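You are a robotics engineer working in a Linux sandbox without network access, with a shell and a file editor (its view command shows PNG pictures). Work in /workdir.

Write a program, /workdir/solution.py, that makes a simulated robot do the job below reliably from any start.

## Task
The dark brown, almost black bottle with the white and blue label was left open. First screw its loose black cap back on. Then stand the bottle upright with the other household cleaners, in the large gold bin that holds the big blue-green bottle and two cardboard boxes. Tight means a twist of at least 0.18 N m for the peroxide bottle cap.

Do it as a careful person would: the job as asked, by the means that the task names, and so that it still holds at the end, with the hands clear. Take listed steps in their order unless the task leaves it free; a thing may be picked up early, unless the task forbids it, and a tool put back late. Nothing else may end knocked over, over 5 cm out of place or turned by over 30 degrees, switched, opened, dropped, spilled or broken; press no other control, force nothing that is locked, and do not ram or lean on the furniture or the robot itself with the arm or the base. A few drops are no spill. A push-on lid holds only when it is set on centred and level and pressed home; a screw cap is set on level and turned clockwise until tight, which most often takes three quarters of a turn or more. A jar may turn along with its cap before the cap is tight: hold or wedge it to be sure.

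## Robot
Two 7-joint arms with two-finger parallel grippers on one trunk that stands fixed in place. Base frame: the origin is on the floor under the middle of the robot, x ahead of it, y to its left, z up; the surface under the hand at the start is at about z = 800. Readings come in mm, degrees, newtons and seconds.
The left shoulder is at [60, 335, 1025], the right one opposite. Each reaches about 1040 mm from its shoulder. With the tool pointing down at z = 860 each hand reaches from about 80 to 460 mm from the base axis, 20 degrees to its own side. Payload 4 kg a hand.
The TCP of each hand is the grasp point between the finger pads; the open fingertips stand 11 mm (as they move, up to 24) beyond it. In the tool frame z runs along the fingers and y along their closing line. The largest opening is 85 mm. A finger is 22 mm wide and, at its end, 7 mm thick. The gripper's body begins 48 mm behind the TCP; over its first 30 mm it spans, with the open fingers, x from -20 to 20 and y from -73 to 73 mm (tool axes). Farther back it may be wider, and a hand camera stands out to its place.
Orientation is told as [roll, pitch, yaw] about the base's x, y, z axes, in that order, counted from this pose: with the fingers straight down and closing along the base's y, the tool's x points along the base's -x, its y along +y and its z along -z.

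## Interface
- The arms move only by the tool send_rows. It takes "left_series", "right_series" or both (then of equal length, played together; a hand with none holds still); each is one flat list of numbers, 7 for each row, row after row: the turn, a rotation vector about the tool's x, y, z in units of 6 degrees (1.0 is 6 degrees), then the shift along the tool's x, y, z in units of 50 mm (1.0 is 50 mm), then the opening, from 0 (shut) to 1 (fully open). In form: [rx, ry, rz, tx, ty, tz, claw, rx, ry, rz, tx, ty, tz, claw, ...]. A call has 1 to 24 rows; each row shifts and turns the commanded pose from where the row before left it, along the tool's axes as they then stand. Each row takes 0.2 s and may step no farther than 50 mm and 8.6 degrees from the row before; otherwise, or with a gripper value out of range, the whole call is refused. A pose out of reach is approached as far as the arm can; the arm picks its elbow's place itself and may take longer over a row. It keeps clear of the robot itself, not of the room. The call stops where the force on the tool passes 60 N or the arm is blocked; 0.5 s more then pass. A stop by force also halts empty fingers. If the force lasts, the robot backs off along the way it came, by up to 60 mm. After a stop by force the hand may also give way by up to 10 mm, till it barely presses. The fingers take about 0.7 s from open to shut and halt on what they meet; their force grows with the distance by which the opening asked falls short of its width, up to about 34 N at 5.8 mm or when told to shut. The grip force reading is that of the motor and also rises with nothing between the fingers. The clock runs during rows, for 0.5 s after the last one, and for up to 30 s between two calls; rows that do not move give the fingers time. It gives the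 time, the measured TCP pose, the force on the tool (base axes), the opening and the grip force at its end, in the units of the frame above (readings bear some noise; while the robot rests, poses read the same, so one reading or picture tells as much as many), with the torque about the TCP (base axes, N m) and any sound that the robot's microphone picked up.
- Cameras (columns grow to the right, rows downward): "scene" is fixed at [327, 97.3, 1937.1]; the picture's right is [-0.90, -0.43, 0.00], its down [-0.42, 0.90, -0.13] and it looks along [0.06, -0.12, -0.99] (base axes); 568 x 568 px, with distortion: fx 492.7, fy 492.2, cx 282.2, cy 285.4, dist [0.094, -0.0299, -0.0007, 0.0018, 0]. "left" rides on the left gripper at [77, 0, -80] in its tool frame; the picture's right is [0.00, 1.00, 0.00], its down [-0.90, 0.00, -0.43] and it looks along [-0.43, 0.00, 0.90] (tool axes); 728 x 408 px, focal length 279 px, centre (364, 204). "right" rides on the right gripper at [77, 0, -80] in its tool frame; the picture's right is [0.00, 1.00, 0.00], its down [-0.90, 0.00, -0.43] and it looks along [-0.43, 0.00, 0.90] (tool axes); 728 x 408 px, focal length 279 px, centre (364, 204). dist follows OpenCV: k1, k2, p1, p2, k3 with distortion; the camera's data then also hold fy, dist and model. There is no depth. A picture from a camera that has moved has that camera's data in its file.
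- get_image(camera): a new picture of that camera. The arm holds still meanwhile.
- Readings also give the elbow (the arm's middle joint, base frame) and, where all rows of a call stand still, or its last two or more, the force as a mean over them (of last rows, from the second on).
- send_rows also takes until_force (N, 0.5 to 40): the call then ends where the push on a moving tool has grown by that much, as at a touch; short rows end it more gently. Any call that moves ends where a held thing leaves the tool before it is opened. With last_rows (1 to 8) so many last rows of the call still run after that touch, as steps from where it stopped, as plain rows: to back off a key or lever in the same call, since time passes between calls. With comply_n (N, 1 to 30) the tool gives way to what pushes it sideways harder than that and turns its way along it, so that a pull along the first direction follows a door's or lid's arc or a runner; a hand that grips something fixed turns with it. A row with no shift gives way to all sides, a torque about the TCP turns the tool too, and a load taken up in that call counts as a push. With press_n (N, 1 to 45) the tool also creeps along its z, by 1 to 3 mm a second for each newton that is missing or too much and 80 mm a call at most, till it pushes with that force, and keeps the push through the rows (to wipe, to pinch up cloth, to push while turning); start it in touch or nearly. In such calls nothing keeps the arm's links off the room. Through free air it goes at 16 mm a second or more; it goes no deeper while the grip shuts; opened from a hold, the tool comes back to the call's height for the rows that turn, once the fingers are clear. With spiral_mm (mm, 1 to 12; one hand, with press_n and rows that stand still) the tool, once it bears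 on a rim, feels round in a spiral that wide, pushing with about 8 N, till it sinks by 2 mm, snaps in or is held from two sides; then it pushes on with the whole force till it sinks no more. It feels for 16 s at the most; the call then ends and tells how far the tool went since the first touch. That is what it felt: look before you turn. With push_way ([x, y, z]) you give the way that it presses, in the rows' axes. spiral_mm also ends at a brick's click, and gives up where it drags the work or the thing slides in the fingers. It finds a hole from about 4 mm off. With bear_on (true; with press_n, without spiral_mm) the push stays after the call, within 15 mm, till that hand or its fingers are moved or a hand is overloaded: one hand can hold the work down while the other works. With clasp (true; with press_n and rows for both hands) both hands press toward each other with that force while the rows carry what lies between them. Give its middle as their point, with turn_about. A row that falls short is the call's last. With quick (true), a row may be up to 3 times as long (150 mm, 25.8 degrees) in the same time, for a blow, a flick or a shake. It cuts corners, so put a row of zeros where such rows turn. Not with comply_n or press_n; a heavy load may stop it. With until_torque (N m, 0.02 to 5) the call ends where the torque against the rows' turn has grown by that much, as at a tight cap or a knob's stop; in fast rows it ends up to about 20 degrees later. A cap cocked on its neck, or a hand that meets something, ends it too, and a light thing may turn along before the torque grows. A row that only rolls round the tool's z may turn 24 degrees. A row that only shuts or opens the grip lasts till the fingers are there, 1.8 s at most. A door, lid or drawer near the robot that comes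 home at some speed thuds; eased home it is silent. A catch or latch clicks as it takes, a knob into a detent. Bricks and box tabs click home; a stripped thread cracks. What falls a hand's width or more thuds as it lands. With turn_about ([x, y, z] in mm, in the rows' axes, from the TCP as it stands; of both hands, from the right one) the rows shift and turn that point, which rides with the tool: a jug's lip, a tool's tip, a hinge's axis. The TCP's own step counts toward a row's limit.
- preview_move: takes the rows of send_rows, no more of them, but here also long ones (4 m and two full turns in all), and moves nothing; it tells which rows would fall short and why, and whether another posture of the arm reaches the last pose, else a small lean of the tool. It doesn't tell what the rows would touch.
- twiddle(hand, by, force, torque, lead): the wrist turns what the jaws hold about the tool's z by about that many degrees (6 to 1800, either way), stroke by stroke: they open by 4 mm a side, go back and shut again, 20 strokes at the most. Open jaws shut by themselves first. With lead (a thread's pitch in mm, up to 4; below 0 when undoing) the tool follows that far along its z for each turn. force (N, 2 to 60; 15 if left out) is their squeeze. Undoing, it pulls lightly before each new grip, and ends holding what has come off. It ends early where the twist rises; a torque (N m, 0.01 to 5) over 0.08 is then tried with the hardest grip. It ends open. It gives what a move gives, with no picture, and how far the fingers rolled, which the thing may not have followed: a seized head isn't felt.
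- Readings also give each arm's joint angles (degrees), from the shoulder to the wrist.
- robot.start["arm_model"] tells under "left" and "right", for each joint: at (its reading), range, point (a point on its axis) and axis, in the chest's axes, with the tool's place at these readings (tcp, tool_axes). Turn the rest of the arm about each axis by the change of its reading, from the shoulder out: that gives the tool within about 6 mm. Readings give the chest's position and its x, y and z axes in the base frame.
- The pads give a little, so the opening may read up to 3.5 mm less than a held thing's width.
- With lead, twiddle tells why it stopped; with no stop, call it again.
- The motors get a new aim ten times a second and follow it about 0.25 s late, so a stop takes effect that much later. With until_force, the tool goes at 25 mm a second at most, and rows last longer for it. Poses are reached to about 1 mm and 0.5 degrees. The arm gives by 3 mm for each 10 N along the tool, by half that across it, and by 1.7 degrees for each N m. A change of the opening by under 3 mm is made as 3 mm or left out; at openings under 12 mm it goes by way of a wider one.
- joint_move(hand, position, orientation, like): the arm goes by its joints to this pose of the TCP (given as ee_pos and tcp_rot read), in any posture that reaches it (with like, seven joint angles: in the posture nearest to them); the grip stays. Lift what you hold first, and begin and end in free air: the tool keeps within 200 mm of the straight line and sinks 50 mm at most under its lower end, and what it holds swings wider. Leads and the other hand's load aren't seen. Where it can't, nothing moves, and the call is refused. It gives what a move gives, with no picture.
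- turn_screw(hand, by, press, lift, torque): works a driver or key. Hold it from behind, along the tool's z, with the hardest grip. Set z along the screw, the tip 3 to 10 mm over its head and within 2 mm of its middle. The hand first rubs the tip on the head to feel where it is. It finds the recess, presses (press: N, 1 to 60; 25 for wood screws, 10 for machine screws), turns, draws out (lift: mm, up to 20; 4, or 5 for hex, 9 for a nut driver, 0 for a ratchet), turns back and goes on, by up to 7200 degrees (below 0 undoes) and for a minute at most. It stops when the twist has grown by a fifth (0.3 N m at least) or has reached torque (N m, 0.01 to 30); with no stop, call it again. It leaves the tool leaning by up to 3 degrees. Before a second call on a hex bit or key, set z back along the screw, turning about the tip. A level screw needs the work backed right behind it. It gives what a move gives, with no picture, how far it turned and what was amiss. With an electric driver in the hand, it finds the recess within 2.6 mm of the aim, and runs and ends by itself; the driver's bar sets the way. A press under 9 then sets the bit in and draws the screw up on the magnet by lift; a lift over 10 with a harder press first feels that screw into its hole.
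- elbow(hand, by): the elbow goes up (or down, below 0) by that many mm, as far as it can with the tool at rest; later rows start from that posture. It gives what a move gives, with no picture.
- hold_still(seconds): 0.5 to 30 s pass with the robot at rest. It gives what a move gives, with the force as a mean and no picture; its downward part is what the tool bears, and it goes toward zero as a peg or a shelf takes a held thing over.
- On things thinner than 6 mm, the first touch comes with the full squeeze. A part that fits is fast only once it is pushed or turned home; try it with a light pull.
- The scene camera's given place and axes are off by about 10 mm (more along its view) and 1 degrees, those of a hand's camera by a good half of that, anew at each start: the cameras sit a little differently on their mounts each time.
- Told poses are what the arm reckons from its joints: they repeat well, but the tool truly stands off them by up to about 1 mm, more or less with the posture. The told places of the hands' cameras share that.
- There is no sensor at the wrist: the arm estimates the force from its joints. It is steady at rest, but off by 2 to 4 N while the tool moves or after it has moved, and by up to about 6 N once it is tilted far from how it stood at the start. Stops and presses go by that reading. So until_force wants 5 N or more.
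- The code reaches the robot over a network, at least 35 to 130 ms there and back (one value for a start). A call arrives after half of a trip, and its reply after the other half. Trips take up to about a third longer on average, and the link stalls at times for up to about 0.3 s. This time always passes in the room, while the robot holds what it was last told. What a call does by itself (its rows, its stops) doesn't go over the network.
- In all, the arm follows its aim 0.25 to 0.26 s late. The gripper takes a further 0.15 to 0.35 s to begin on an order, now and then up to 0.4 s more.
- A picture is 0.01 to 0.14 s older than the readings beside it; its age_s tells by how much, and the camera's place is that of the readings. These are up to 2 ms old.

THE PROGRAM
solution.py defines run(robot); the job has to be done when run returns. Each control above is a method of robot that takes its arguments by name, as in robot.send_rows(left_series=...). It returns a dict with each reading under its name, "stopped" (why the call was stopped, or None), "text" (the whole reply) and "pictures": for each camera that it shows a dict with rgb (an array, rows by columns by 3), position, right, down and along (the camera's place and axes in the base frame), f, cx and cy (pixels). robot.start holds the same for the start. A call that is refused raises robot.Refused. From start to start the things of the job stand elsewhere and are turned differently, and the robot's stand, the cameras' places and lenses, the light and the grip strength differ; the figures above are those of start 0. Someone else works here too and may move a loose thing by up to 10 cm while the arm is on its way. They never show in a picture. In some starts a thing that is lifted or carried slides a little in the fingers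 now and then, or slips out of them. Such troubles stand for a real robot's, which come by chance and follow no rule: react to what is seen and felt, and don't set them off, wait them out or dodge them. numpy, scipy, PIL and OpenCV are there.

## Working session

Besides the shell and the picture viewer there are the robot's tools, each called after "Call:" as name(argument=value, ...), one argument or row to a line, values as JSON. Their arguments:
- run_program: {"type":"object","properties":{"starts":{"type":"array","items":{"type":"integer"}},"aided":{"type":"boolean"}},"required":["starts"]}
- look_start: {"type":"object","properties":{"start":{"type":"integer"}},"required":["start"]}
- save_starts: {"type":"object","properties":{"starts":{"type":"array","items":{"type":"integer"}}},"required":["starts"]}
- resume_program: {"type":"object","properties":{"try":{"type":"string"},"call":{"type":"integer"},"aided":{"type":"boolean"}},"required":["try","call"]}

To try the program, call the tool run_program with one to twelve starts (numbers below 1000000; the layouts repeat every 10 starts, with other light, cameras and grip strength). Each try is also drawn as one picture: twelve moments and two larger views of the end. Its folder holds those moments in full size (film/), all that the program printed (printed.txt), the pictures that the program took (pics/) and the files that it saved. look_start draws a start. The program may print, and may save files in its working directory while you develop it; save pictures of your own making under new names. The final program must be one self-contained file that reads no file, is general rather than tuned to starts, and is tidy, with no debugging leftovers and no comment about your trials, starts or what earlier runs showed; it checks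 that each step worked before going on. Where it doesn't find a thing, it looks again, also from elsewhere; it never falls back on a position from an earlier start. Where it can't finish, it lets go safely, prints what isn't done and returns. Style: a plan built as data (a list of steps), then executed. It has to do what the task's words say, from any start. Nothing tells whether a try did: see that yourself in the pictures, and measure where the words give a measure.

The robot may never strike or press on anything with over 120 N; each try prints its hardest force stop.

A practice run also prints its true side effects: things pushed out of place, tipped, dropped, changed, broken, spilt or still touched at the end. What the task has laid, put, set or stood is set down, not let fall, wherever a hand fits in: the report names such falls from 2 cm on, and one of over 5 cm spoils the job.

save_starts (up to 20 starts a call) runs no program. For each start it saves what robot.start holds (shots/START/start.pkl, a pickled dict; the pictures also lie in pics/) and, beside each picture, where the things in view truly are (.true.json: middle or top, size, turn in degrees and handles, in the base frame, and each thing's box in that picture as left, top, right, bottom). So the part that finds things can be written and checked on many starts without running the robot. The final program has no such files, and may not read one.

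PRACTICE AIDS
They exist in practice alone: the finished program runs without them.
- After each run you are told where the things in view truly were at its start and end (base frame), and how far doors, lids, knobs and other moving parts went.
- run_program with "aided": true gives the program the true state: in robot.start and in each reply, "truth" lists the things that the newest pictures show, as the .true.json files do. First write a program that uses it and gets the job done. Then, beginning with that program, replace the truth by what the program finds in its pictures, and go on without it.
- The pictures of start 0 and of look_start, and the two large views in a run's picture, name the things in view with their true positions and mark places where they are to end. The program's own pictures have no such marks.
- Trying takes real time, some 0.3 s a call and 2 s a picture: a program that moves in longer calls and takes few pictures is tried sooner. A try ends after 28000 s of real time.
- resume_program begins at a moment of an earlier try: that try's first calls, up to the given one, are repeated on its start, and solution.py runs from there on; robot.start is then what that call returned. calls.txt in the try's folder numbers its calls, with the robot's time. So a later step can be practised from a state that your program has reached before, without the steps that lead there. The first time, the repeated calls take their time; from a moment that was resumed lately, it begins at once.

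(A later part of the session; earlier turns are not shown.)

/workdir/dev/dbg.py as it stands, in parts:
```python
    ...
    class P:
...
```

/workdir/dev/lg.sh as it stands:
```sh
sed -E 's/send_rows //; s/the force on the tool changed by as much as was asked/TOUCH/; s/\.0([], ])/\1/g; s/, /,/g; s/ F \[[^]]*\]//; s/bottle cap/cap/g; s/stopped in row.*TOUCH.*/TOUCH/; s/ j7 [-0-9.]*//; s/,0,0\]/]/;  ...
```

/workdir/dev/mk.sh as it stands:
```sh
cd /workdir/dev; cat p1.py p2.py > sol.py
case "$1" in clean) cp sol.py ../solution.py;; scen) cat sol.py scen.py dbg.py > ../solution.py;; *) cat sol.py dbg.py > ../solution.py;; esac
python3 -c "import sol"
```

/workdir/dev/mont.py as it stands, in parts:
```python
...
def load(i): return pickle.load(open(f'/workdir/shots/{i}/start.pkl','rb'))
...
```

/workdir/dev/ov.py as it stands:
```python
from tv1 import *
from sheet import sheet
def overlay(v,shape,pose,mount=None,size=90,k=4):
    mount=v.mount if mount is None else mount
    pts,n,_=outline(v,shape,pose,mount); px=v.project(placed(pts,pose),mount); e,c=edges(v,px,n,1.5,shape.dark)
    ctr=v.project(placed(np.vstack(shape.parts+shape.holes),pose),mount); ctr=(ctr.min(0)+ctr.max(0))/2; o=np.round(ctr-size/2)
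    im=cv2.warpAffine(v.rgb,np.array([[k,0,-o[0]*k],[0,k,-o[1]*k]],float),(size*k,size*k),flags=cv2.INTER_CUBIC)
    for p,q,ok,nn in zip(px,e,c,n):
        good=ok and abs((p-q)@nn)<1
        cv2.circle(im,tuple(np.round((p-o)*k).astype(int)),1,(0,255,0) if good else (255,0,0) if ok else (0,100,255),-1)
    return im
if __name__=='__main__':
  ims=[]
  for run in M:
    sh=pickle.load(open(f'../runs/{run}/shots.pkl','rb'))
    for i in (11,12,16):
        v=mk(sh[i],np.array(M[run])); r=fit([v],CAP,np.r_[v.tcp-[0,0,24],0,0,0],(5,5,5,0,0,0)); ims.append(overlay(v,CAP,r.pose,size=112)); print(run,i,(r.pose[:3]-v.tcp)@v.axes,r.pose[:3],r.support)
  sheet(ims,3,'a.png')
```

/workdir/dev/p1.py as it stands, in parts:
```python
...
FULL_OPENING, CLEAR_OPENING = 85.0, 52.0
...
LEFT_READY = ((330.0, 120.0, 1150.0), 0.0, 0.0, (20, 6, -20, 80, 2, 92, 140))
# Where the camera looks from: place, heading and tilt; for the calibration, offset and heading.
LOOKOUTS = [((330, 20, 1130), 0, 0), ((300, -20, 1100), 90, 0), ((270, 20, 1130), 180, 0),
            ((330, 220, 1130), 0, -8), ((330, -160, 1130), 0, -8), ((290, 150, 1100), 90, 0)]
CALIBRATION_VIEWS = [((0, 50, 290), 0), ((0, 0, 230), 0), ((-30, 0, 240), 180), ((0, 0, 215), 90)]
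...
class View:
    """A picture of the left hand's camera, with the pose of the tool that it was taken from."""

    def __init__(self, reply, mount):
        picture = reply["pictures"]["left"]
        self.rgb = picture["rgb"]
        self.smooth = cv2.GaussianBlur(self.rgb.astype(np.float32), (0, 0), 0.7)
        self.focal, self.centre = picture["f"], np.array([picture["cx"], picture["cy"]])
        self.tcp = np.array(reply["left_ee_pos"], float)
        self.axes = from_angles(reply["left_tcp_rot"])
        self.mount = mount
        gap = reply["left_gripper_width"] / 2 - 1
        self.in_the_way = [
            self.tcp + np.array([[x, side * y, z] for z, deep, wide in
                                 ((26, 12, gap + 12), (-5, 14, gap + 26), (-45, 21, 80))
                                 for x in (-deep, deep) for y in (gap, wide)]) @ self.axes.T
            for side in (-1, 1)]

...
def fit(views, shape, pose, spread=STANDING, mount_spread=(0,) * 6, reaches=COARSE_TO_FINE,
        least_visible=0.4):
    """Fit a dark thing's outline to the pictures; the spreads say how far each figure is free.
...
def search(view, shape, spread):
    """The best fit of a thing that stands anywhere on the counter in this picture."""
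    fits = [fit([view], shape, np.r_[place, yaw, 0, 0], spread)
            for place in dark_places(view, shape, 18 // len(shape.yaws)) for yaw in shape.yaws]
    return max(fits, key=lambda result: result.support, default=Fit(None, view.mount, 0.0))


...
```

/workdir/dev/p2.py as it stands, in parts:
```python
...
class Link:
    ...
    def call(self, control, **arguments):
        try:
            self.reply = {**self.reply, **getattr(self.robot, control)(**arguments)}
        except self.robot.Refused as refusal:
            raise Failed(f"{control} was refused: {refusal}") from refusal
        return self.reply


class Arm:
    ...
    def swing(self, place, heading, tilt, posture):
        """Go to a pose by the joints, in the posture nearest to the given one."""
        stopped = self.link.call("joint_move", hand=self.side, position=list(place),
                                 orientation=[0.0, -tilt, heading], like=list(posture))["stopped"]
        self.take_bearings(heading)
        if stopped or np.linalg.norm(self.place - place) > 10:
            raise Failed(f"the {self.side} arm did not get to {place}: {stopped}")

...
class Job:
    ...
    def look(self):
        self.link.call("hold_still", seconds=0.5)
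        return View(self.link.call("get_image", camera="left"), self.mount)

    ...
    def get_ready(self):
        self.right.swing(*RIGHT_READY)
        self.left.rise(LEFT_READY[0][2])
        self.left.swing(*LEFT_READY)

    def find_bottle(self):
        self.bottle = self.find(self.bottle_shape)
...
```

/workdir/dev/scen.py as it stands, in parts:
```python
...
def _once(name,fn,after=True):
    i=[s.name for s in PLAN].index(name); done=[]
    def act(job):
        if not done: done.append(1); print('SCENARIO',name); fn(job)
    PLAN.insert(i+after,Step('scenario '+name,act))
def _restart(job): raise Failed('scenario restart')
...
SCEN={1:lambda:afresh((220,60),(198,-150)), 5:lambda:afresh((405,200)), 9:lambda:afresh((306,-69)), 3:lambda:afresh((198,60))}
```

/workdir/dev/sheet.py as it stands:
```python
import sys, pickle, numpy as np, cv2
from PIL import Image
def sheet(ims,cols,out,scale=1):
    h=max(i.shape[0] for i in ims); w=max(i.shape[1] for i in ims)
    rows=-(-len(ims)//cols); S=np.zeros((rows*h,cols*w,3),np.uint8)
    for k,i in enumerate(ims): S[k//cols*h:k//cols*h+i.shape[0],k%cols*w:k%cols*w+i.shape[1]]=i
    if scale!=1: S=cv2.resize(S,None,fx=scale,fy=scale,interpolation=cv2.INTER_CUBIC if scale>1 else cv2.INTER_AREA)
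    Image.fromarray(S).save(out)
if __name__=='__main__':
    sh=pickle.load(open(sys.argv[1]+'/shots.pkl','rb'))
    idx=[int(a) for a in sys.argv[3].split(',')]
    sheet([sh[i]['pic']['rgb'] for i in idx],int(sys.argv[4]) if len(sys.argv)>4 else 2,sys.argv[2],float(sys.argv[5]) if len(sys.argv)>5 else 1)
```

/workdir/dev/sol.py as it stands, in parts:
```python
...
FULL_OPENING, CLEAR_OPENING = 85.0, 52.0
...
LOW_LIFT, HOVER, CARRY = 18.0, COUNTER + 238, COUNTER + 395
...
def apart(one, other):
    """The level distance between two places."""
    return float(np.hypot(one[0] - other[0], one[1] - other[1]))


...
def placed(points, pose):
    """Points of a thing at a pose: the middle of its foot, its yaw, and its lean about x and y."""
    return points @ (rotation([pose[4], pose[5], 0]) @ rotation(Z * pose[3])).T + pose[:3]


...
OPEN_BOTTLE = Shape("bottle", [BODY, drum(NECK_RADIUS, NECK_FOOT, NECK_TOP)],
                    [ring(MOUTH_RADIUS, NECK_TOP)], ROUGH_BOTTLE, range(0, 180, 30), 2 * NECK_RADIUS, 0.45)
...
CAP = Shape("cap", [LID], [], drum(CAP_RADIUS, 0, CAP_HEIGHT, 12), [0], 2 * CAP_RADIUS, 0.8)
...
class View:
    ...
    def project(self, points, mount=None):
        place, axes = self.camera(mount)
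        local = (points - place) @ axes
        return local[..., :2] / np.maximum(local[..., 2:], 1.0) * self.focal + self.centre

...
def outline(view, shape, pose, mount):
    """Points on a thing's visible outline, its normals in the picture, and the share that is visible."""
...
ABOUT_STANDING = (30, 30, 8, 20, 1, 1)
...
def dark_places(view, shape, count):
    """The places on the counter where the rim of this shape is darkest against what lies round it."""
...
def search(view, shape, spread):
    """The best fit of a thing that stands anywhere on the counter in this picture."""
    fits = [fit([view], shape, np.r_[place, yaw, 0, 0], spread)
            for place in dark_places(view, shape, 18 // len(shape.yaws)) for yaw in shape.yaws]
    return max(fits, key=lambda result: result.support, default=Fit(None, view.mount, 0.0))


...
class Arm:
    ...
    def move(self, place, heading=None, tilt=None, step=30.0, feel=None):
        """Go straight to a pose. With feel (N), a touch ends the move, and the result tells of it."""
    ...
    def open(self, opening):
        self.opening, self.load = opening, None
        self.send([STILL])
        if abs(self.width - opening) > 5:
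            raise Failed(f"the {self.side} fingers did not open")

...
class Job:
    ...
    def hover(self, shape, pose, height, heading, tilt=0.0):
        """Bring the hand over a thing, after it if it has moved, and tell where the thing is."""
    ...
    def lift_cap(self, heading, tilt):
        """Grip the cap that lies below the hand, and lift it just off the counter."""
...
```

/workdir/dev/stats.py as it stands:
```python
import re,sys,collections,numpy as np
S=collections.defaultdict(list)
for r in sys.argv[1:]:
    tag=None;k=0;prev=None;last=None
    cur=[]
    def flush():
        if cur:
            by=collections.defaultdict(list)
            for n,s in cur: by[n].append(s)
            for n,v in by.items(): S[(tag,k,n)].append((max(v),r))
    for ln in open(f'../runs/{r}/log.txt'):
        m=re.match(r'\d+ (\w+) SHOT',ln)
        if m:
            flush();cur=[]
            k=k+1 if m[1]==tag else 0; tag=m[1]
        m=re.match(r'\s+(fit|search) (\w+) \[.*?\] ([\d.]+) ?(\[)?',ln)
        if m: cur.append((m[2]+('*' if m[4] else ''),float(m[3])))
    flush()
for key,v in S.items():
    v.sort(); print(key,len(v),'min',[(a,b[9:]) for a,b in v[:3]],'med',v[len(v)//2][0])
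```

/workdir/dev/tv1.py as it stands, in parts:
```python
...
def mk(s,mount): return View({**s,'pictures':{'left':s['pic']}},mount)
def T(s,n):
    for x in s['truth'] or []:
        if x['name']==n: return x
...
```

Call:
run_program(
  starts=[11,15,19,13],
  aided=true,
)

```text
start 11: the program crashed; ended at 0 s after 0 calls; force stops 0; side effects: none; picture: runs/014_start11/film.png
truly, at the start (base frame, mm): peroxide bottle middle [321.0, 86.0, 880.0], turned 118.0 degrees; household cleaner bin top [855.0, 108.0, 803.0], turned -90.0 degrees; small sanitizer bottle pump middle [485.0, 214.0, 959.0], slid to -0.0 (shut 0.0, open 13.0); pine hand soap bottle pump middle [494.0, 298.0, 973.0], slid to -0.0 (shut 0.0, open 13.0); sanitizer spray bottle trigger middle [508.0, 258.0, 916.0], turned to -0.0 degrees (shut 0.0, open 20.0); pumpkin hand wash bottle pump middle [566.0, 293.0, 977.0], slid to -0.0 (shut 0.0, open 13.0); large sanitizer bottle pump middle [642.0, 215.0, 1054.0], slid to -0.0 (shut 0.0, open 13.0); small sanitizer bottle middle [489.0, 208.0, 869.0], turned -90.0 degrees; sanitizer spray bottle middle [521.0, 250.0, 875.0], turned -90.0 degrees; red checked tin middle [607.0, 209.0, 895.0], turned -91.0 degrees; toothbrush middle [563.0, 138.0, 867.0], turned 0.0 degrees; toothbrush middle [557.0, 124.0, 866.0], turned 0.0 degrees; pine hand soap bottle middle [499.0, 296.0, 876.0], turned -80.0 degrees; dish wand handle middle [572.0, 103.0, 870.0], turned 0.0 degrees; foaming soap bottle pump middle [638.0, 302.0, 956.0], slid to -0.0 (shut 0.0, open 13.0); pumpkin hand wash bottle middle [567.0, 298.0, 878.0], turned -80.0 degrees
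truly, at the end (base frame, mm): peroxide bottle middle [321.0, 86.0, 880.0], turned 118.0 degrees; household cleaner bin top [855.0, 108.0, 803.0], turned -90.0 degrees; small sanitizer bottle pump middle [485.0, 214.0, 959.0], slid to -0.0 (shut 0.0, open 13.0); pine hand soap bottle pump middle [494.0, 298.0, 973.0], slid to -0.0 (shut 0.0, open 13.0); sanitizer spray bottle trigger middle [508.0, 258.0, 916.0], turned to -0.0 degrees (shut 0.0, open 20.0); pumpkin hand wash bottle pump middle [566.0, 293.0, 977.0], slid to -0.0 (shut 0.0, open 13.0); large sanitizer bottle pump middle [642.0, 215.0, 1054.0], slid to -0.0 (shut 0.0, open 13.0); small sanitizer bottle middle [489.0, 208.0, 869.0], turned -90.0 degrees; sanitizer spray bottle middle [521.0, 250.0, 875.0], turned -90.0 degrees; red checked tin middle [607.0, 209.0, 895.0], turned -91.0 degrees; toothbrush middle [563.0, 138.0, 867.0], turned 0.0 degrees; toothbrush middle [557.0, 124.0, 866.0], turned 0.0 degrees; pine hand soap bottle middle [499.0, 296.0, 876.0], turned -80.0 degrees; dish wand handle middle [572.0, 103.0, 870.0], turned 0.0 degrees; foaming soap bottle pump middle [638.0, 302.0, 956.0], slid to -0.0 (shut 0.0, open 13.0); pumpkin hand wash bottle middle [567.0, 298.0, 878.0], turned -80.0 degrees
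truly, parts that move: small sanitizer bottle pump slides from 0 (shut) to 13 (open) mm: -0 at the start, -0 to -0 on the way, -0 at the end; pine hand soap bottle pump slides from 0 (shut) to 13 (open) mm: -0 at the start, -0 to -0 on the way, -0 at the end; sanitizer spray bottle trigger turns from 0 (shut) to 20 (open) degrees: -0 at the start, -0 to -0 on the way, -0 at the end; pumpkin hand wash bottle pump slides from 0 (shut) to 13 (open) mm: -0 at the start, -0 to -0 on the way, -0 at the end; large sanitizer bottle pump slides from 0 (shut) to 13 (open) mm: -0 at the start, -0 to -0 on the way, -0 at the end; foaming soap bottle pump slides from 0 (shut) to 13 (open) mm: -0 at the start, -0 to -0 on the way, -0 at the end
Traceback (most recent call last):
  File "solution.py", line 1067, in run
    try: _run(P())
         ~~~~^^^^^
  File "solution.py", line 1018, in run
    SCEN[k]()
    ~~~~^^^
KeyError: 2

start 15: the program ran to its end; ended at 294 s after 161 calls; force stops 0; side effects: none; picture: runs/014_start15/film.png
truly, at the start (base frame, mm): peroxide bottle middle [387.0, 89.0, 880.0], turned 163.0 degrees; household cleaner bin top [855.0, 108.0, 803.0], turned -90.0 degrees; pine hand soap bottle pump middle [494.0, 298.0, 973.0], slid to -0.0 (shut 0.0, open 13.0); small sanitizer bottle pump middle [485.0, 214.0, 959.0], slid to -0.0 (shut 0.0, open 13.0); cleaning rag middle [470.0, -124.0, 836.0], its own corners [[500.0, -51.0, 806.0], [496.0, -54.0, 805.0], [492.0, -54.0, 804.0], [482.0, -51.0, 804.0]], 11% lying open; cleaning rag middle [483.0, -127.0, 836.0], its own corners [[514.0, -59.0, 805.0], [511.0, -61.0, 804.0], [507.0, -61.0, 804.0], [501.0, -58.0, 807.0]], 13% lying open; cleaning rag middle [495.0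, -121.0, 835.0], its own corners [[529.0, -56.0, 805.0], [526.0, -59.0, 804.0], [522.0, -59.0, 804.0], [516.0, -56.0, 806.0]], 15% lying open; cleaning rag middle [509.0, -124.0, 834.0], its own corners [[544.0, -51.0, 805.0], [541.0, -54.0, 804.0], [538.0, -54.0, 804.0], [531.0, -51.0, 807.0]], 16% lying open; cleaning rag middle [523.0, -126.0, 834.0], its own corners [[559.0, -64.0, 805.0], [556.0, -66.0, 804.0], [552.0, -67.0, 804.0], [546.0, -63.0, 806.0]], 17% lying open; cleaning rag middle [537.0, -121.0, 834.0], its own corners [[575.0, -50.0, 805.0], [571.0, -53.0, 804.0], [567.0, -52.0, 804.0], [560.0, -49.0, 806.0]], 17% lying open; pumpkin hand wash bottle pump middle [566.0, 293.0, 977.0], slid to -0.0 (shut 0.0, open 13.0); cleaning rag middle [551.0, -124.0, 833.0], its own corners [[590.0, -52.0, 805.0], [587.0, -54.0, 804.0], [583.0, -54.0, 804.0], [576.0, -51.0, 807.0]], 18% lying open; rag basket middle [571.0, -127.0, 859.0], turned -90.0 degrees; large sanitizer bottle pump middle [642.0, 215.0, 1054.0], slid to -0.0 (shut 0.0, open 13.0); cleaning rag middle [565.0, -127.0, 833.0], its own corners [[605.0, -67.0, 805.0], [602.0, -69.0, 804.0], [598.0, -69.0, 804.0], [591.0, -66.0, 806.0]], 20% lying open; sanitizer spray bottle trigger middle [508.0, 258.0, 916.0], turned to -0.0 degrees (shut 0.0, open 20.0)
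truly, at the end (base frame, mm): peroxide bottle middle [789.0, 74.0, 883.0], turned 180.0 degrees; household cleaner bin top [855.0, 108.0, 803.0], turned -90.0 degrees; small sanitizer bottle pump middle [485.0, 214.0, 959.0], slid to -0.0 (shut 0.0, open 13.0); large sanitizer bottle pump middle [642.0, 215.0, 1054.0], slid to -0.0 (shut 0.0, open 13.0); pine hand soap bottle pump middle [494.0, 298.0, 973.0], slid to -0.0 (shut 0.0, open 13.0); pumpkin hand wash bottle pump middle [566.0, 293.0, 977.0], slid to -0.0 (shut 0.0, open 13.0); cleaning rag middle [484.0, -379.0, 805.0], its own corners [[420.0, -312.0, 801.0], [419.0, -316.0, 803.0], [416.0, -317.0, 805.0], [425.0, -311.0, 808.0]], 27% lying open; sanitizer spray bottle trigger middle [508.0, 258.0, 916.0], turned to -0.0 degrees (shut 0.0, open 20.0); scrub sponge middle [485.0, -540.0, 811.0]; dish wand handle middle [572.0, 103.0, 870.0], turned 0.0 degrees; toothbrush middle [557.0, 124.0, 866.0], turned 0.0 degrees; toothbrush middle [563.0, 138.0, 867.0], turned 0.0 degrees; small sanitizer bottle middle [489.0, 208.0, 869.0], turned -90.0 degrees; red checked tin middle [607.0, 209.0, 895.0], turned -91.0 degrees; scrubbing glove middle [548.0, 32.0, 845.0]; wrapped white sponge pack middle [655.0, 33.0, 890.0]
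truly, parts that move: pine hand soap bottle pump slides from 0 (shut) to 13 (open) mm: -0 at the start, -0 to -0 on the way, -0 at the end; small sanitizer bottle pump slides from 0 (shut) to 13 (open) mm: -0 at the start, -0 to -0 on the way, -0 at the end; pumpkin hand wash bottle pump slides from 0 (shut) to 13 (open) mm: -0 at the start, -0 to -0 on the way, -0 at the end; large sanitizer bottle pump slides from 0 (shut) to 13 (open) mm: -0 at the start, -0 to -0 on the way, -0 at the end; sanitizer spray bottle trigger turns from 0 (shut) to 20 (open) degrees: -0 at the start, -0 to -0 on the way, -0 at the end; foaming soap bottle pump slides from 0 (shut) to 13 (open) mm: -0 at the start, -0 to -0 on the way, -0 at the end; staple remover handle turns from 0 (shut) to 16 (open) degrees: -0 at the start, -0 to -0 on the way, -0 at the end; degreaser spray bottle trigger turns from 0 (shut) to 20 (open) degrees: -0 at the start, -0 to -0 on the way, -0 at the end
SCENARIO find the cap
Could not scenario find the cap: scenario restart.
Done: the closed bottle stands in the bin.

start 19: the program ran to its end; ended at 300 s after 165 calls; force stops 0; side effects: none; picture: runs/014_start19/film.png
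truly, at the start (base frame, mm): peroxide bottle middle [255.0, 73.0, 880.0], turned 41.0 degrees; household cleaner bin top [855.0, 58.0, 803.0], turned -90.0 degrees; small sanitizer bottle pump middle [485.0, 164.0, 959.0], slid to -0.0 (shut 0.0, open 13.0); pine hand soap bottle pump middle [494.0, 248.0, 973.0], slid to -0.0 (shut 0.0, open 13.0); pumpkin hand wash bottle pump middle [566.0, 243.0, 977.0], slid to -0.0 (shut 0.0, open 13.0); cleaning rag middle [470.0, -174.0, 836.0], its own corners [[500.0, -101.0, 806.0], [496.0, -104.0, 805.0], [492.0, -104.0, 804.0], [482.0, -101.0, 804.0]], 11% lying open; cleaning rag middle [483.0, -176.0, 836.0], its own corners [[514.0, -109.0, 805.0], [511.0, -111.0, 804.0], [507.0, -111.0, 804.0], [501.0, -108.0, 807.0]], 13% lying open; sanitizer spray bottle trigger middle [508.0, 208.0, 916.0], turned to -0.0 degrees (shut 0.0, open 20.0); large sanitizer bottle pump middle [642.0, 165.0, 1054.0], slid to -0.0 (shut 0.0, open 13.0); cleaning rag middle [495.0, -171.0, 835.0], its own corners [[529.0, -106.0, 805.0], [526.0, -109.0, 804.0], [522.0, -109.0, 804.0], [516.0, -105.0, 806.0]], 15% lying open; cleaning rag middle [509.0, -174.0, 834.0], its own corners [[544.0, -101.0, 805.0], [541.0, -104.0, 804.0], [538.0, -104.0, 804.0], [531.0, -101.0, 807.0]], 16% lying open; cleaning rag middle [523.0, -176.0, 834.0], its own corners [[559.0, -114.0, 805.0], [556.0, -116.0, 804.0], [552.0, -117.0, 804.0], [546.0, -113.0, 806.0]], 17% lying open; cleaning rag middle [537.0, -171.0, 834.0], its own corners [[575.0, -100.0, 805.0], [571.0, -103.0, 804.0], [567.0, -102.0, 804.0], [560.0, -99.0, 806.0]], 17% lying open; cleaning rag middle [551.0, -174.0, 833.0], its own corners [[590.0, -102.0, 805.0], [587.0, -104.0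, 804.0], [583.0, -104.0, 804.0], [576.0, -101.0, 807.0]], 18% lying open; rag basket middle [571.0, -176.0, 859.0], turned -90.0 degrees; cleaning rag middle [565.0, -177.0, 833.0], its own corners [[605.0, -117.0, 805.0], [602.0, -119.0, 804.0], [598.0, -119.0, 804.0], [591.0, -116.0, 806.0]], 20% lying open
truly, at the end (base frame, mm): peroxide bottle middle [792.0, 19.0, 883.0], turned 0.0 degrees; household cleaner bin top [855.0, 58.0, 803.0], turned -90.0 degrees; small sanitizer bottle pump middle [485.0, 164.0, 959.0], slid to -0.0 (shut 0.0, open 13.0); large sanitizer bottle pump middle [642.0, 165.0, 1054.0], slid to -0.0 (shut 0.0, open 13.0); pine hand soap bottle pump middle [494.0, 248.0, 973.0], slid to -0.0 (shut 0.0, open 13.0); cleaning rag middle [484.0, -429.0, 805.0], its own corners [[420.0, -362.0, 801.0], [419.0, -365.0, 803.0], [416.0, -367.0, 805.0], [425.0, -361.0, 808.0]], 27% lying open; pumpkin hand wash bottle pump middle [566.0, 243.0, 977.0], slid to -0.0 (shut 0.0, open 13.0); sanitizer spray bottle trigger middle [508.0, 208.0, 916.0], turned to -0.0 degrees (shut 0.0, open 20.0); dish wand handle middle [572.0, 53.0, 870.0], turned 0.0 degrees; toothbrush middle [557.0, 74.0, 866.0], turned 0.0 degrees; toothbrush middle [563.0, 88.0, 867.0], turned 0.0 degrees; scrub sponge middle [485.0, -590.0, 811.0]; small sanitizer bottle middle [489.0, 158.0, 869.0], turned -90.0 degrees; red checked tin middle [607.0, 159.0, 895.0], turned -91.0 degrees; scrubbing glove middle [548.0, -18.0, 845.0]; wrapped white sponge pack middle [655.0, -17.0, 890.0]
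truly, parts that move: small sanitizer bottle pump slides from 0 (shut) to 13 (open) mm: -0 at the start, -0 to -0 on the way, -0 at the end; pine hand soap bottle pump slides from 0 (shut) to 13 (open) mm: -0 at the start, -0 to -0 on the way, -0 at the end; pumpkin hand wash bottle pump slides from 0 (shut) to 13 (open) mm: -0 at the start, -0 to -0 on the way, -0 at the end; sanitizer spray bottle trigger turns from 0 (shut) to 20 (open) degrees: -0 at the start, -0 to -0 on the way, -0 at the end; large sanitizer bottle pump slides from 0 (shut) to 13 (open) mm: -0 at the start, -0 to -0 on the way, -0 at the end; foaming soap bottle pump slides from 0 (shut) to 13 (open) mm: -0 at the start, -0 to -0 on the way, -0 at the end; dashboard spray button slides from 0 (shut) to 5 (open) mm: -0 at the start, -0 to -0 on the way, -0 at the end; degreaser spray bottle trigger turns from 0 (shut) to 20 (open) degrees: -0 at the start, -0 to -0 on the way, -0 at the end
SCENARIO find the cap
Could not scenario find the cap: scenario restart.
Done: the closed bottle stands in the bin.

start 13: the program ran to its end; ended at 282 s after 161 calls; force stops 0; side effects: none; picture: runs/014_start13/film.png
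truly, at the start (base frame, mm): peroxide bottle middle [252.0, 87.0, 880.0], turned -132.0 degrees; household cleaner bin top [855.0, 108.0, 803.0], turned -90.0 degrees; pine hand soap bottle pump middle [494.0, 298.0, 973.0], slid to -0.0 (shut 0.0, open 13.0); small sanitizer bottle pump middle [485.0, 214.0, 959.0], slid to -0.0 (shut 0.0, open 13.0); pumpkin hand wash bottle pump middle [566.0, 293.0, 977.0], slid to -0.0 (shut 0.0, open 13.0); sanitizer spray bottle trigger middle [508.0, 258.0, 916.0], turned to -0.0 degrees (shut 0.0, open 20.0); large sanitizer bottle pump middle [642.0, 215.0, 1054.0], slid to -0.0 (shut 0.0, open 13.0); cleaning rag middle [470.0, -124.0, 836.0], its own corners [[500.0, -51.0, 806.0], [496.0, -54.0, 805.0], [492.0, -54.0, 804.0], [482.0, -51.0, 804.0]], 11% lying open; cleaning rag middle [483.0, -127.0, 836.0], its own corners [[514.0, -59.0, 805.0], [511.0, -61.0, 804.0], [507.0, -61.0, 804.0], [501.0, -58.0, 807.0]], 13% lying open; cleaning rag middle [495.0, -121.0, 835.0], its own corners [[529.0, -56.0, 805.0], [526.0, -59.0, 804.0], [522.0, -59.0, 804.0], [516.0, -56.0, 806.0]], 15% lying open; cleaning rag middle [509.0, -124.0, 834.0], its own corners [[544.0, -51.0, 805.0], [541.0, -54.0, 804.0], [538.0, -54.0, 804.0], [531.0, -51.0, 807.0]], 16% lying open; cleaning rag middle [523.0, -126.0, 834.0], its own corners [[559.0, -64.0, 805.0], [556.0, -66.0, 804.0], [552.0, -67.0, 804.0], [546.0, -63.0, 806.0]], 17% lying open; cleaning rag middle [537.0, -121.0, 834.0], its own corners [[575.0, -50.0, 805.0], [571.0, -53.0, 804.0], [567.0, -52.0, 804.0], [560.0, -49.0, 806.0]], 17% lying open; rag basket middle [571.0, -127.0, 859.0], turned -90.0 degrees; cleaning rag middle [551.0, -124.0, 833.0], its own corners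 [[590.0, -52.0, 805.0], [587.0, -54.0, 804.0], [583.0, -54.0, 804.0], [576.0, -51.0, 807.0]], 18% lying open; cleaning rag middle [565.0, -127.0, 833.0], its own corners [[605.0, -67.0, 805.0], [602.0, -69.0, 804.0], [598.0, -69.0, 804.0], [591.0, -66.0, 806.0]], 20% lying open
truly, at the end (base frame, mm): peroxide bottle middle [789.0, 71.0, 883.0], turned -179.0 degrees; household cleaner bin top [855.0, 108.0, 803.0], turned -90.0 degrees; small sanitizer bottle pump middle [485.0, 214.0, 959.0], slid to -0.0 (shut 0.0, open 13.0); large sanitizer bottle pump middle [642.0, 215.0, 1054.0], slid to -0.0 (shut 0.0, open 13.0); pine hand soap bottle pump middle [494.0, 298.0, 973.0], slid to -0.0 (shut 0.0, open 13.0); pumpkin hand wash bottle pump middle [566.0, 293.0, 977.0], slid to -0.0 (shut 0.0, open 13.0); cleaning rag middle [484.0, -379.0, 805.0], its own corners [[420.0, -312.0, 801.0], [419.0, -316.0, 803.0], [416.0, -317.0, 805.0], [425.0, -311.0, 808.0]], 27% lying open; scrub sponge middle [485.0, -540.0, 811.0]; dish wand handle middle [572.0, 103.0, 870.0], turned 0.0 degrees; toothbrush middle [557.0, 124.0, 866.0], turned 0.0 degrees; toothbrush middle [563.0, 138.0, 867.0], turned 0.0 degrees; small sanitizer bottle middle [489.0, 208.0, 869.0], turned -90.0 degrees; red checked tin middle [607.0, 209.0, 895.0], turned -91.0 degrees; scrubbing glove middle [548.0, 32.0, 845.0]; wrapped white sponge pack middle [655.0, 33.0, 890.0]; scrubber basket middle [572.0, 62.0, 859.0], turned -90.0 degrees
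truly, parts that move: pine hand soap bottle pump slides from 0 (shut) to 13 (open) mm: -0 at the start, -0 to -0 on the way, -0 at the end; small sanitizer bottle pump slides from 0 (shut) to 13 (open) mm: -0 at the start, -0 to -0 on the way, -0 at the end; pumpkin hand wash bottle pump slides from 0 (shut) to 13 (open) mm: -0 at the start, -0 to -0 on the way, -0 at the end; sanitizer spray bottle trigger turns from 0 (shut) to 20 (open) degrees: -0 at the start, -0 to -0 on the way, -0 at the end; large sanitizer bottle pump slides from 0 (shut) to 13 (open) mm: -0 at the start, -0 to -0 on the way, -0 at the end; foaming soap bottle pump slides from 0 (shut) to 13 (open) mm: -0 at the start, -0 to -0 on the way, -0 at the end; staple remover handle turns from 0 (shut) to 16 (open) degrees: -0 at the start, -0 to -0 on the way, -0 at the end; degreaser spray bottle trigger turns from 0 (shut) to 20 (open) degrees: -0 at the start, -0 to -0 on the way, -0 at the end
SCENARIO find the cap
Could not scenario find the cap: scenario restart.
Done: the closed bottle stands in the bin.
```

```bash
cd /workdir/dev; python3 stats.py 014_start15 014_start19 014_start13 | grep -E "find|calib|bring" | cut -c1-130; python3 - <<'E'
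s=open('scen.py').read()
a=s.index("    lay={"); b=s.index("    SCEN[k]()")
s=s[:a]+"""    lay={(300,55):0,(321,86):1,(389,53):2,(252,87):3,(298,19):4,(387,89):5,(286,51):6,(361,129):7,(257,-88):8,(255,73):9}
    p=[t['centre'] for t in robot.start['truth'] if t['name']=='peroxide bottle'][0]; k=lay[min(lay,key=lambda q:apart(q,p))]
"""+s[b:]
s+='''def drops():
    def f(j):
        left=j.left; left.open(CLEAR_OPENING); j.cap=j.hover(CAP,j.cap,HOVER,90); j.lift_cap(90,0)
        left.move(left.aim+Z*20); left.opening=40.0; left.load=None; left.move(left.aim+Z*60,step=20); _restart(j)
    _once('bring the cap away from the bins',f)
SCEN[7]=drops
'''
open('scen.py','w').write(s)
E
sh mk.sh scen
```

```text
('find_bottle', 0, 'bottle') 6 min [(0.28, '13'), (0.76, '15'), (0.77, '13')] med 0.78
('calibrate', 0, 'bottle') 6 min [(0.84, '19'), (0.87, '15'), (0.91, '13')] med 0.93
('calibrate', 1, 'bottle') 6 min [(0.73, '13'), (0.77, '15'), (0.81, '19')] med 0.82
('calibrate', 2, 'bottle') 6 min [(0.71, '13'), (0.72, '15'), (0.76, '19')] med 0.77
('calibrate', 3, 'bottle') 6 min [(0.57, '19'), (0.85, '19'), (0.88, '13')] med 0.91
('calibrate', 3, 'bottle*') 6 min [(0.58, '13'), (0.72, '15'), (0.73, '13')] med 0.75
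('find_cap', 0, 'cap') 6 min [(0.32, '19'), (1.0, '13'), (1.0, '13')] med 1.0
('bring_bottle', 0, 'bottle') 3 min [(0.67, '19'), (0.8, '13'), (0.82, '15')] med 0.8
('bring_bottle', 1, 'bottle') 3 min [(0.79, '19'), (0.83, '13'), (0.91, '15')] med 0.83
('bring_bottle', 2, 'bottle') 3 min [(0.72, '19'), (0.76, '13'), (0.89, '15')] med 0.76
('find_cap', 1, 'cap') 1 min [(0.88, '19')] med 0.88
('find_bottle', 1, 'bottle') 1 min [(0.78, '13')] med 0.78
```

Call:
run_program(
  starts=[11,17],
  aided=true,
)

```text
start 11: the program ran to its end; ended at 337 s after 187 calls; force stops 0; side effects: none; picture: runs/015_start11/film.png
truly, at the start (base frame, mm): peroxide bottle middle [321.0, 86.0, 880.0], turned 118.0 degrees; household cleaner bin top [855.0, 108.0, 803.0], turned -90.0 degrees; small sanitizer bottle pump middle [485.0, 214.0, 959.0], slid to -0.0 (shut 0.0, open 13.0); pine hand soap bottle pump middle [494.0, 298.0, 973.0], slid to -0.0 (shut 0.0, open 13.0); sanitizer spray bottle trigger middle [508.0, 258.0, 916.0], turned to -0.0 degrees (shut 0.0, open 20.0); pumpkin hand wash bottle pump middle [566.0, 293.0, 977.0], slid to -0.0 (shut 0.0, open 13.0); large sanitizer bottle pump middle [642.0, 215.0, 1054.0], slid to -0.0 (shut 0.0, open 13.0); small sanitizer bottle middle [489.0, 208.0, 869.0], turned -90.0 degrees; sanitizer spray bottle middle [521.0, 250.0, 875.0], turned -90.0 degrees; red checked tin middle [607.0, 209.0, 895.0], turned -91.0 degrees; toothbrush middle [563.0, 138.0, 867.0], turned 0.0 degrees; toothbrush middle [557.0, 124.0, 866.0], turned 0.0 degrees; pine hand soap bottle middle [499.0, 296.0, 876.0], turned -80.0 degrees; dish wand handle middle [572.0, 103.0, 870.0], turned 0.0 degrees;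 foaming soap bottle pump middle [638.0, 302.0, 956.0], slid to -0.0 (shut 0.0, open 13.0); pumpkin hand wash bottle middle [567.0, 298.0, 878.0], turned -80.0 degrees
truly, at the end (base frame, mm): peroxide bottle middle [790.0, 71.0, 883.0], turned 90.0 degrees; household cleaner bin top [855.0, 108.0, 803.0], turned -90.0 degrees; small sanitizer bottle pump middle [485.0, 214.0, 959.0], slid to -0.0 (shut 0.0, open 13.0); large sanitizer bottle pump middle [642.0, 215.0, 1054.0], slid to -0.0 (shut 0.0, open 13.0); pine hand soap bottle pump middle [494.0, 298.0, 973.0], slid to -0.0 (shut 0.0, open 13.0); pumpkin hand wash bottle pump middle [566.0, 293.0, 977.0], slid to -0.0 (shut 0.0, open 13.0); cleaning rag middle [484.0, -379.0, 805.0], its own corners [[420.0, -312.0, 801.0], [419.0, -316.0, 803.0], [416.0, -317.0, 805.0], [425.0, -311.0, 808.0]], 27% lying open; scrub sponge middle [485.0, -540.0, 811.0]; dish wand handle middle [572.0, 103.0, 870.0], turned 0.0 degrees; toothbrush middle [557.0, 124.0, 866.0], turned 0.0 degrees; toothbrush middle [563.0, 138.0, 867.0], turned 0.0 degrees; small sanitizer bottle middle [489.0, 208.0, 869.0], turned -90.0 degrees; red checked tin middle [607.0, 209.0, 895.0], turned -91.0 degrees; scrubbing glove middle [548.0, 32.0, 845.0]; wrapped white sponge pack middle [655.0, 33.0, 890.0]; scrubber basket middle [572.0, 62.0, 859.0], turned -90.0 degrees
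truly, parts that move: small sanitizer bottle pump slides from 0 (shut) to 13 (open) mm: -0 at the start, -0 to -0 on the way, -0 at the end; pine hand soap bottle pump slides from 0 (shut) to 13 (open) mm: -0 at the start, -0 to -0 on the way, -0 at the end; sanitizer spray bottle trigger turns from 0 (shut) to 20 (open) degrees: -0 at the start, -0 to -0 on the way, -0 at the end; pumpkin hand wash bottle pump slides from 0 (shut) to 13 (open) mm: -0 at the start, -0 to -0 on the way, -0 at the end; large sanitizer bottle pump slides from 0 (shut) to 13 (open) mm: -0 at the start, -0 to -0 on the way, -0 at the end; foaming soap bottle pump slides from 0 (shut) to 13 (open) mm: -0 at the start, -0 to -0 on the way, -0 at the end; staple remover handle turns from 0 (shut) to 16 (open) degrees: -0 at the start, -0 to -0 on the way, -0 at the end; degreaser spray bottle trigger turns from 0 (shut) to 20 (open) degrees: -0 at the start, -0 to -0 on the way, -0 at the end
SCENARIO find the cap
Could not scenario find the cap: scenario restart.
Could not calibrate the camera: the bottle is no longer where it was.
Done: the closed bottle stands in the bin.

start 17: the program ran to its end; ended at 269 s after 154 calls; force stops 0; side effects: none; picture: runs/015_start17/film.png
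truly, at the start (base frame, mm): peroxide bottle middle [361.0, 129.0, 880.0], turned -47.0 degrees; household cleaner bin top [855.0, 108.0, 803.0], turned -90.0 degrees; small sanitizer bottle pump middle [485.0, 214.0, 959.0], slid to -0.0 (shut 0.0, open 13.0); pine hand soap bottle pump middle [494.0, 298.0, 973.0], slid to -0.0 (shut 0.0, open 13.0); pumpkin hand wash bottle pump middle [566.0, 293.0, 977.0], slid to -0.0 (shut 0.0, open 13.0); sanitizer spray bottle trigger middle [508.0, 258.0, 916.0], turned to -0.0 degrees (shut 0.0, open 20.0); large sanitizer bottle pump middle [642.0, 215.0, 1054.0], slid to -0.0 (shut 0.0, open 13.0); small sanitizer bottle middle [489.0, 208.0, 869.0], turned -90.0 degrees; sanitizer spray bottle middle [521.0, 250.0, 875.0], turned -90.0 degrees; pine hand soap bottle middle [499.0, 296.0, 876.0], turned -80.0 degrees; foaming soap bottle pump middle [638.0, 302.0, 956.0], slid to -0.0 (shut 0.0, open 13.0); red checked tin middle [607.0, 209.0, 895.0], turned -91.0 degrees; pumpkin hand wash bottle middle [567.0, 298.0, 878.0], turned -80.0 degrees; toothbrush middle [563.0, 138.0, 867.0], turned 0.0 degrees; toothbrush middle [557.0, 124.0, 866.0], turned 0.0 degrees; dish wand handle middle [572.0, 103.0, 870.0], turned 0.0 degrees
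truly, at the end (base frame, mm): peroxide bottle middle [790.0, 70.0, 883.0], turned -90.0 degrees; household cleaner bin top [855.0, 108.0, 803.0], turned -90.0 degrees; small sanitizer bottle pump middle [485.0, 214.0, 959.0], slid to -0.0 (shut 0.0, open 13.0); large sanitizer bottle pump middle [642.0, 215.0, 1054.0], slid to -0.0 (shut 0.0, open 13.0); pine hand soap bottle pump middle [494.0, 298.0, 973.0], slid to -0.0 (shut 0.0, open 13.0); pumpkin hand wash bottle pump middle [566.0, 293.0, 977.0], slid to -0.0 (shut 0.0, open 13.0); cleaning rag middle [484.0, -379.0, 805.0], its own corners [[420.0, -312.0, 801.0], [419.0, -316.0, 803.0], [416.0, -317.0, 805.0], [425.0, -311.0, 808.0]], 27% lying open; sanitizer spray bottle trigger middle [508.0, 258.0, 916.0], turned to -0.0 degrees (shut 0.0, open 20.0); scrub sponge middle [485.0, -540.0, 811.0]; dish wand handle middle [572.0, 103.0, 870.0], turned 0.0 degrees; toothbrush middle [557.0, 124.0, 866.0], turned 0.0 degrees; toothbrush middle [563.0, 138.0, 867.0], turned 0.0 degrees; small sanitizer bottle middle [489.0, 208.0, 869.0], turned -90.0 degrees; red checked tin middle [607.0, 209.0, 895.0], turned -91.0 degrees; scrubbing glove middle [548.0, 32.0, 845.0]; wrapped white sponge pack middle [655.0, 33.0, 890.0]
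truly, parts that move: small sanitizer bottle pump slides from 0 (shut) to 13 (open) mm: -0 at the start, -0 to -0 on the way, -0 at the end; pine hand soap bottle pump slides from 0 (shut) to 13 (open) mm: -0 at the start, -0 to -0 on the way, -0 at the end; pumpkin hand wash bottle pump slides from 0 (shut) to 13 (open) mm: -0 at the start, -0 to -0 on the way, -0 at the end; sanitizer spray bottle trigger turns from 0 (shut) to 20 (open) degrees: -0 at the start, -0 to -0 on the way, -0 at the end; large sanitizer bottle pump slides from 0 (shut) to 13 (open) mm: -0 at the start, -0 to -0 on the way, -0 at the end; foaming soap bottle pump slides from 0 (shut) to 13 (open) mm: -0 at the start, -0 to -0 on the way, -0 at the end; staple remover handle turns from 0 (shut) to 16 (open) degrees: -0 at the start, -0 to -0 on the way, -0 at the end; degreaser spray bottle trigger turns from 0 (shut) to 20 (open) degrees: -0 at the start, -0 to -0 on the way, -0 at the end
SCENARIO bring the cap away from the bins
Could not scenario bring the cap away from the bins: scenario restart.
Done: the closed bottle stands in the bin.
```

```bash
cd /workdir/dev; sh lg.sh 015_start11 | sed -n '/scenario restart/,/take_cap/p' | grep -E "SHOT|fit|search|>>>" | sed -E "s/,\('cap.*//" | cut -c1-110; sh lg.sh 015_start17 | grep -m1 -A12 "scenario restart" | grep SHOT
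```

```text
>>> Could not scenario find the cap: scenario restart.
51 find_bottle SHOT 8 [('bottle',[199,-150,880],118,0)
     search bottle [221.6,-160.9,783.7,-4.9,-2.7,0.5] 0.19 
54 find_bottle SHOT 9 [('bottle',[199,-150,880],118,0)
     search bottle [205.7,234.4,800.4,101.4,-0,0.1] 0.7 
57 calibrate SHOT 10 [('bottle',[199,-150,880],118,0)]
     fit bottle [185.7,232,831.4,89.2,-3.3,0.4] 0.44 
     search bottle [439,342.3,786.9,193.9,0.7,-0.4] 0.38 
>>> Could not calibrate the camera: the bottle is no longer where it was.
65 find_bottle SHOT 11 [('bottle',[199,-150,880],118,0)
     search bottle [220.5,-160.7,784,-4.9,-2.8,0.8] 0.2 
68 find_bottle SHOT 12 [('bottle',[199,-150,880],118,0)
     search bottle [206.7,-143.7,793.4,10.8,1.5,1.8] 0.46 
71 calibrate SHOT 13 [('bottle',[199,-150,880],118,0)
     fit bottle [192.9,-153.7,788.8,-1,-1.7,3.8] 0.35 
     search bottle [196.4,-161.1,804.4,117.2,-0.4,-0.5] 0.91 
74 calibrate SHOT 14 [('bottle',[199,-150,880],118,0)
     fit bottle [196.9,-161.2,804.5,117.2,-0.6,-0.7] 0.81 
77 calibrate SHOT 15 [('bottle',[199,-150,880],118,0)
     fit bottle [202.4,-158.5,797.5,114.2,0.1,2.1] 0.22 
     search bottle [193,-139,799.6,117.2,0.1,4.8] 0.66 
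80 calibrate SHOT 16 [('bottle',[199,-150,880],118,0)
     fit bottle [201.7,-134.6,794.8,118,1.8,2] 0.4 
     search bottle [210.4,-152.1,804,116.9,0.6,-0.5] 0.73 
     fit bottle [199,-149.6,800,117.5] 0.61 [-4.79,8.58,3.03,-0.42,0.45,-0.46]
     fit bottle [198.8,-149.8,800,216.2] 0.24 [-3.09,9.83,2.77,-0.18,-0.03,0.01]
83 find_cap SHOT 17 [('bottle',[199,-150,880],118,0)
     search cap [329.7,-70.6,800,0.9] 1 
87 bring_bottle SHOT 18 [('bottle',[199,-150,880],118,0)
     fit bottle [199.1,-149.5,800,117.3] 0.73 
90 bring_bottle SHOT 19 [('bottle',[199,-150,880],118,0)
     fit bottle [198.9,-149.9,800,116.9] 0.82 
99 bring_bottle SHOT 20 [('bottle',[259,109,880],111,0)
     fit bottle [259.4,109.1,800,110.4] 0.79 
60 find_bottle SHOT 11 [('bottle',[259,111,880],-69,0),('cap',[328,-70,808],-90,0)]
63 find_cap SHOT 12 [('bottle',[259,111,880],-69,0),('cap',[328,-70,808],-90,0)]
```

```bash
cd /workdir/dev; cat > t.py <<'E'
from ov import *
sh=pickle.load(open('../runs/015_start11/shots.pkl','rb')); ims=[]
for i in (8,9,12,10):
    v=mk(sh[i],np.zeros(6)); r=search(v,OPEN_BOTTLE,ABOUT_STANDING); im=v.rgb.copy()
    pts,n,vis=outline(v,OPEN_BOTTLE,r.pose,v.mount)
    for p in v.project(placed(pts,r.pose)): cv2.circle(im,tuple(np.round(p).astype(int)),1,(0,255,0),-1)
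    for p in dark_places(v,OPEN_BOTTLE,3): cv2.circle(im,tuple(np.round(v.project(p+Z*80)).astype(int)),4,(255,0,0),-1)
    print(r.pose,r.support,vis); ims.append(im)
sheet(ims,2,'a.png')
E
python3 t.py
```

```text
[ 221.63 -160.95  783.75   -4.91   -2.68    0.52] 0.19369369369369369 0.835820895522388
[205.67 234.41 800.43 101.41  -0.02   0.08] 0.6989247311827957 0.44075829383886256
[ 206.69 -143.71  793.41   10.82    1.48    1.84] 0.4608695652173913 0.4372623574144487
[439.04 342.26 786.92 193.91   0.74  -0.41] 0.3783783783783784 0.7788461538461539
```

View /workdir/dev/a.png

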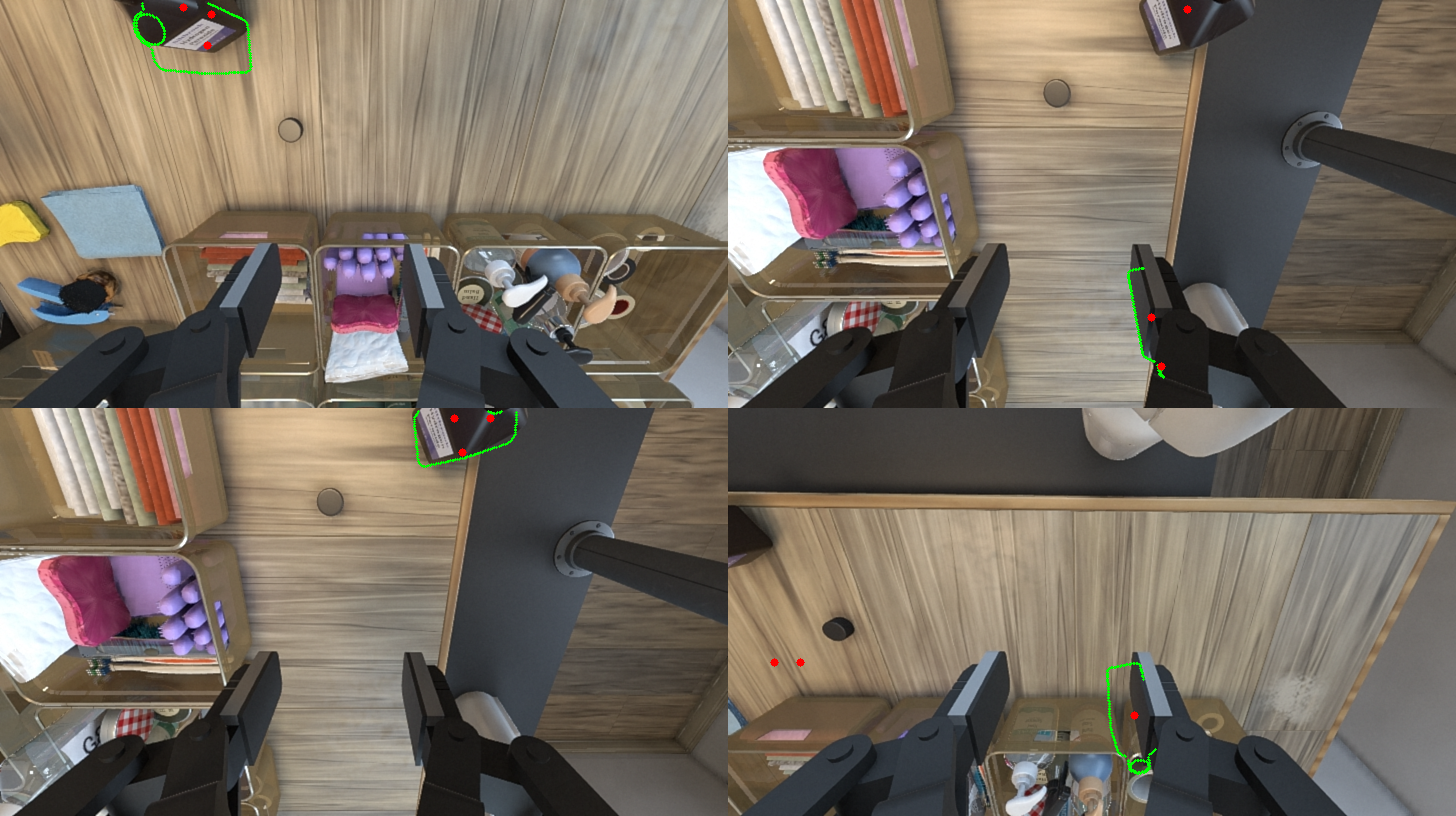

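```bash
cd /workdir/dev; python3 - <<'E'
def rep(a,b):
    global p
    assert p.count(a)==1,(p.count(a),a)
    p=p.replace(a,b)
p=open('p1.py').read()
rep('''    """A picture of the left hand's camera, with the pose of the tool that it was taken from."""

    def __init__(self, reply, mount):''','''    """A picture of the left hand's camera, with the pose of the tool that it was taken from.

    The slack widens the fingers' mask, for as long as the camera's mount is not known.
    """

    def __init__(self, reply, mount, slack=0.0):''')
rep('''((26, 12, gap + 12), (-5, 14, gap + 26), (-45, 21, 80))
                                 for x in (-deep, deep) for y in (gap, wide)]) @ self.axes.T''','''((26, 12, gap + 12), (-5, 14, gap + 26), (-45, 21, 80))
                                 for x in (-deep - slack, deep + slack)
                                 for y in (gap - slack, wide + slack)]) @ self.axes.T''')
rep("fits = [fit([view], shape, np.r_[place, yaw, 0, 0], spread)\n","fits = [fit([view], shape, np.r_[place, yaw, 0, 0], spread, least_visible=0.6)\n")
rep('''LOOKOUTS = [((330, 20, 1130), 0, 0), ((300, -20, 1100), 90, 0), ((270, 20, 1130), 180, 0),
            ((330, 220, 1130), 0, -8), ((330, -160, 1130), 0, -8), ((290, 150, 1100), 90, 0)]''','''LOOKOUTS = [((330, 20, 1130), 0, 0), ((260, -20, 1130), 0, 0), ((270, 20, 1130), 180, 0),
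            ((300, -60, 1100), 90, 0), ((290, -160, 1130), 0, 0), ((290, 220, 1130), 0, 0),
            ((290, 150, 1100), 90, 0)]''')
open('p1.py','w').write(p)
p=open('p2.py').read()
rep('''        return View(self.link.call("get_image", camera="left"), self.mount)''','''        reply = self.link.call("get_image", camera="left")
        return View(reply, self.mount, slack=0 if "camera known" in self.reached else 9)''')
rep('''        self.left.swing(*LEFT_READY)
''','''        self.left.swing(*LEFT_READY)
        self.left.open(FULL_OPENING)
''')
open('p2.py','w').write(p)
E
cat > tv7.py <<'E'
from tv1 import *
import multiprocessing as mp
def one(r):
    sh=pickle.load(open(f'../runs/{r}/shots.pkl','rb')); out=[]
    for i,s in enumerate(sh):
        t=T(s,'peroxide bottle')
        if s['tag'] in('find_bottle','calibrate') and not s['mount'].any() and t and s['left_gripper_width']>80:
            v=View({**s,'pictures':{'left':s['pic']}},s['mount'],9); f=search(v,OPEN_BOTTLE,ABOUT_STANDING)
            out.append((round(f.support,2),round(apart(f.pose,t['centre'])),round(outline(v,OPEN_BOTTLE,f.pose,v.mount)[2],2),r[2:],i))
    return out
if __name__=='__main__':
    with mp.Pool(4) as P: o=sorted(sum(P.map(one,sys.argv[1:]),[]))
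    print(len(o),o[:8]); print('worst err',sorted(o,key=lambda a:-a[1])[:3]); print('least vis',sorted(o,key=lambda a:a[2])[:4])
E
OMP_NUM_THREADS=1 python3 tv7.py $(ls ../runs | grep -E "^01[2345]" | grep -v 014_start11)
```

```text
112 [(0.25, 175, np.float64(0.83), '3_start5', 1), (0.48, 9, np.float64(1.0), '5_start17', 4), (0.49, 2, np.float64(1.0), '2_start17', 4), (0.54, 11, np.float64(1.0), '3_start6', 3), (0.54, 14, np.float64(1.0), '2_start19', 4), (0.55, 13, np.float64(1.0), '3_start6', 4), (0.56, 6, np.float64(1.0), '3_start0', 4), (0.6, 6, np.float64(1.0), '2_start9', 4)]
worst err [(0.25, 175, np.float64(0.83), '3_start5', 1), (0.64, 16, np.float64(1.0), '2_start3', 3), (0.74, 16, np.float64(1.0), '2_start3', 0)]
least vis [(0.25, 175, np.float64(0.83), '3_start5', 1), (0.9, 8, np.float64(0.94), '3_start5', 0), (0.96, 4, np.float64(0.99), '2_start17', 0), (0.48, 9, np.float64(1.0), '5_start17', 4)]
```

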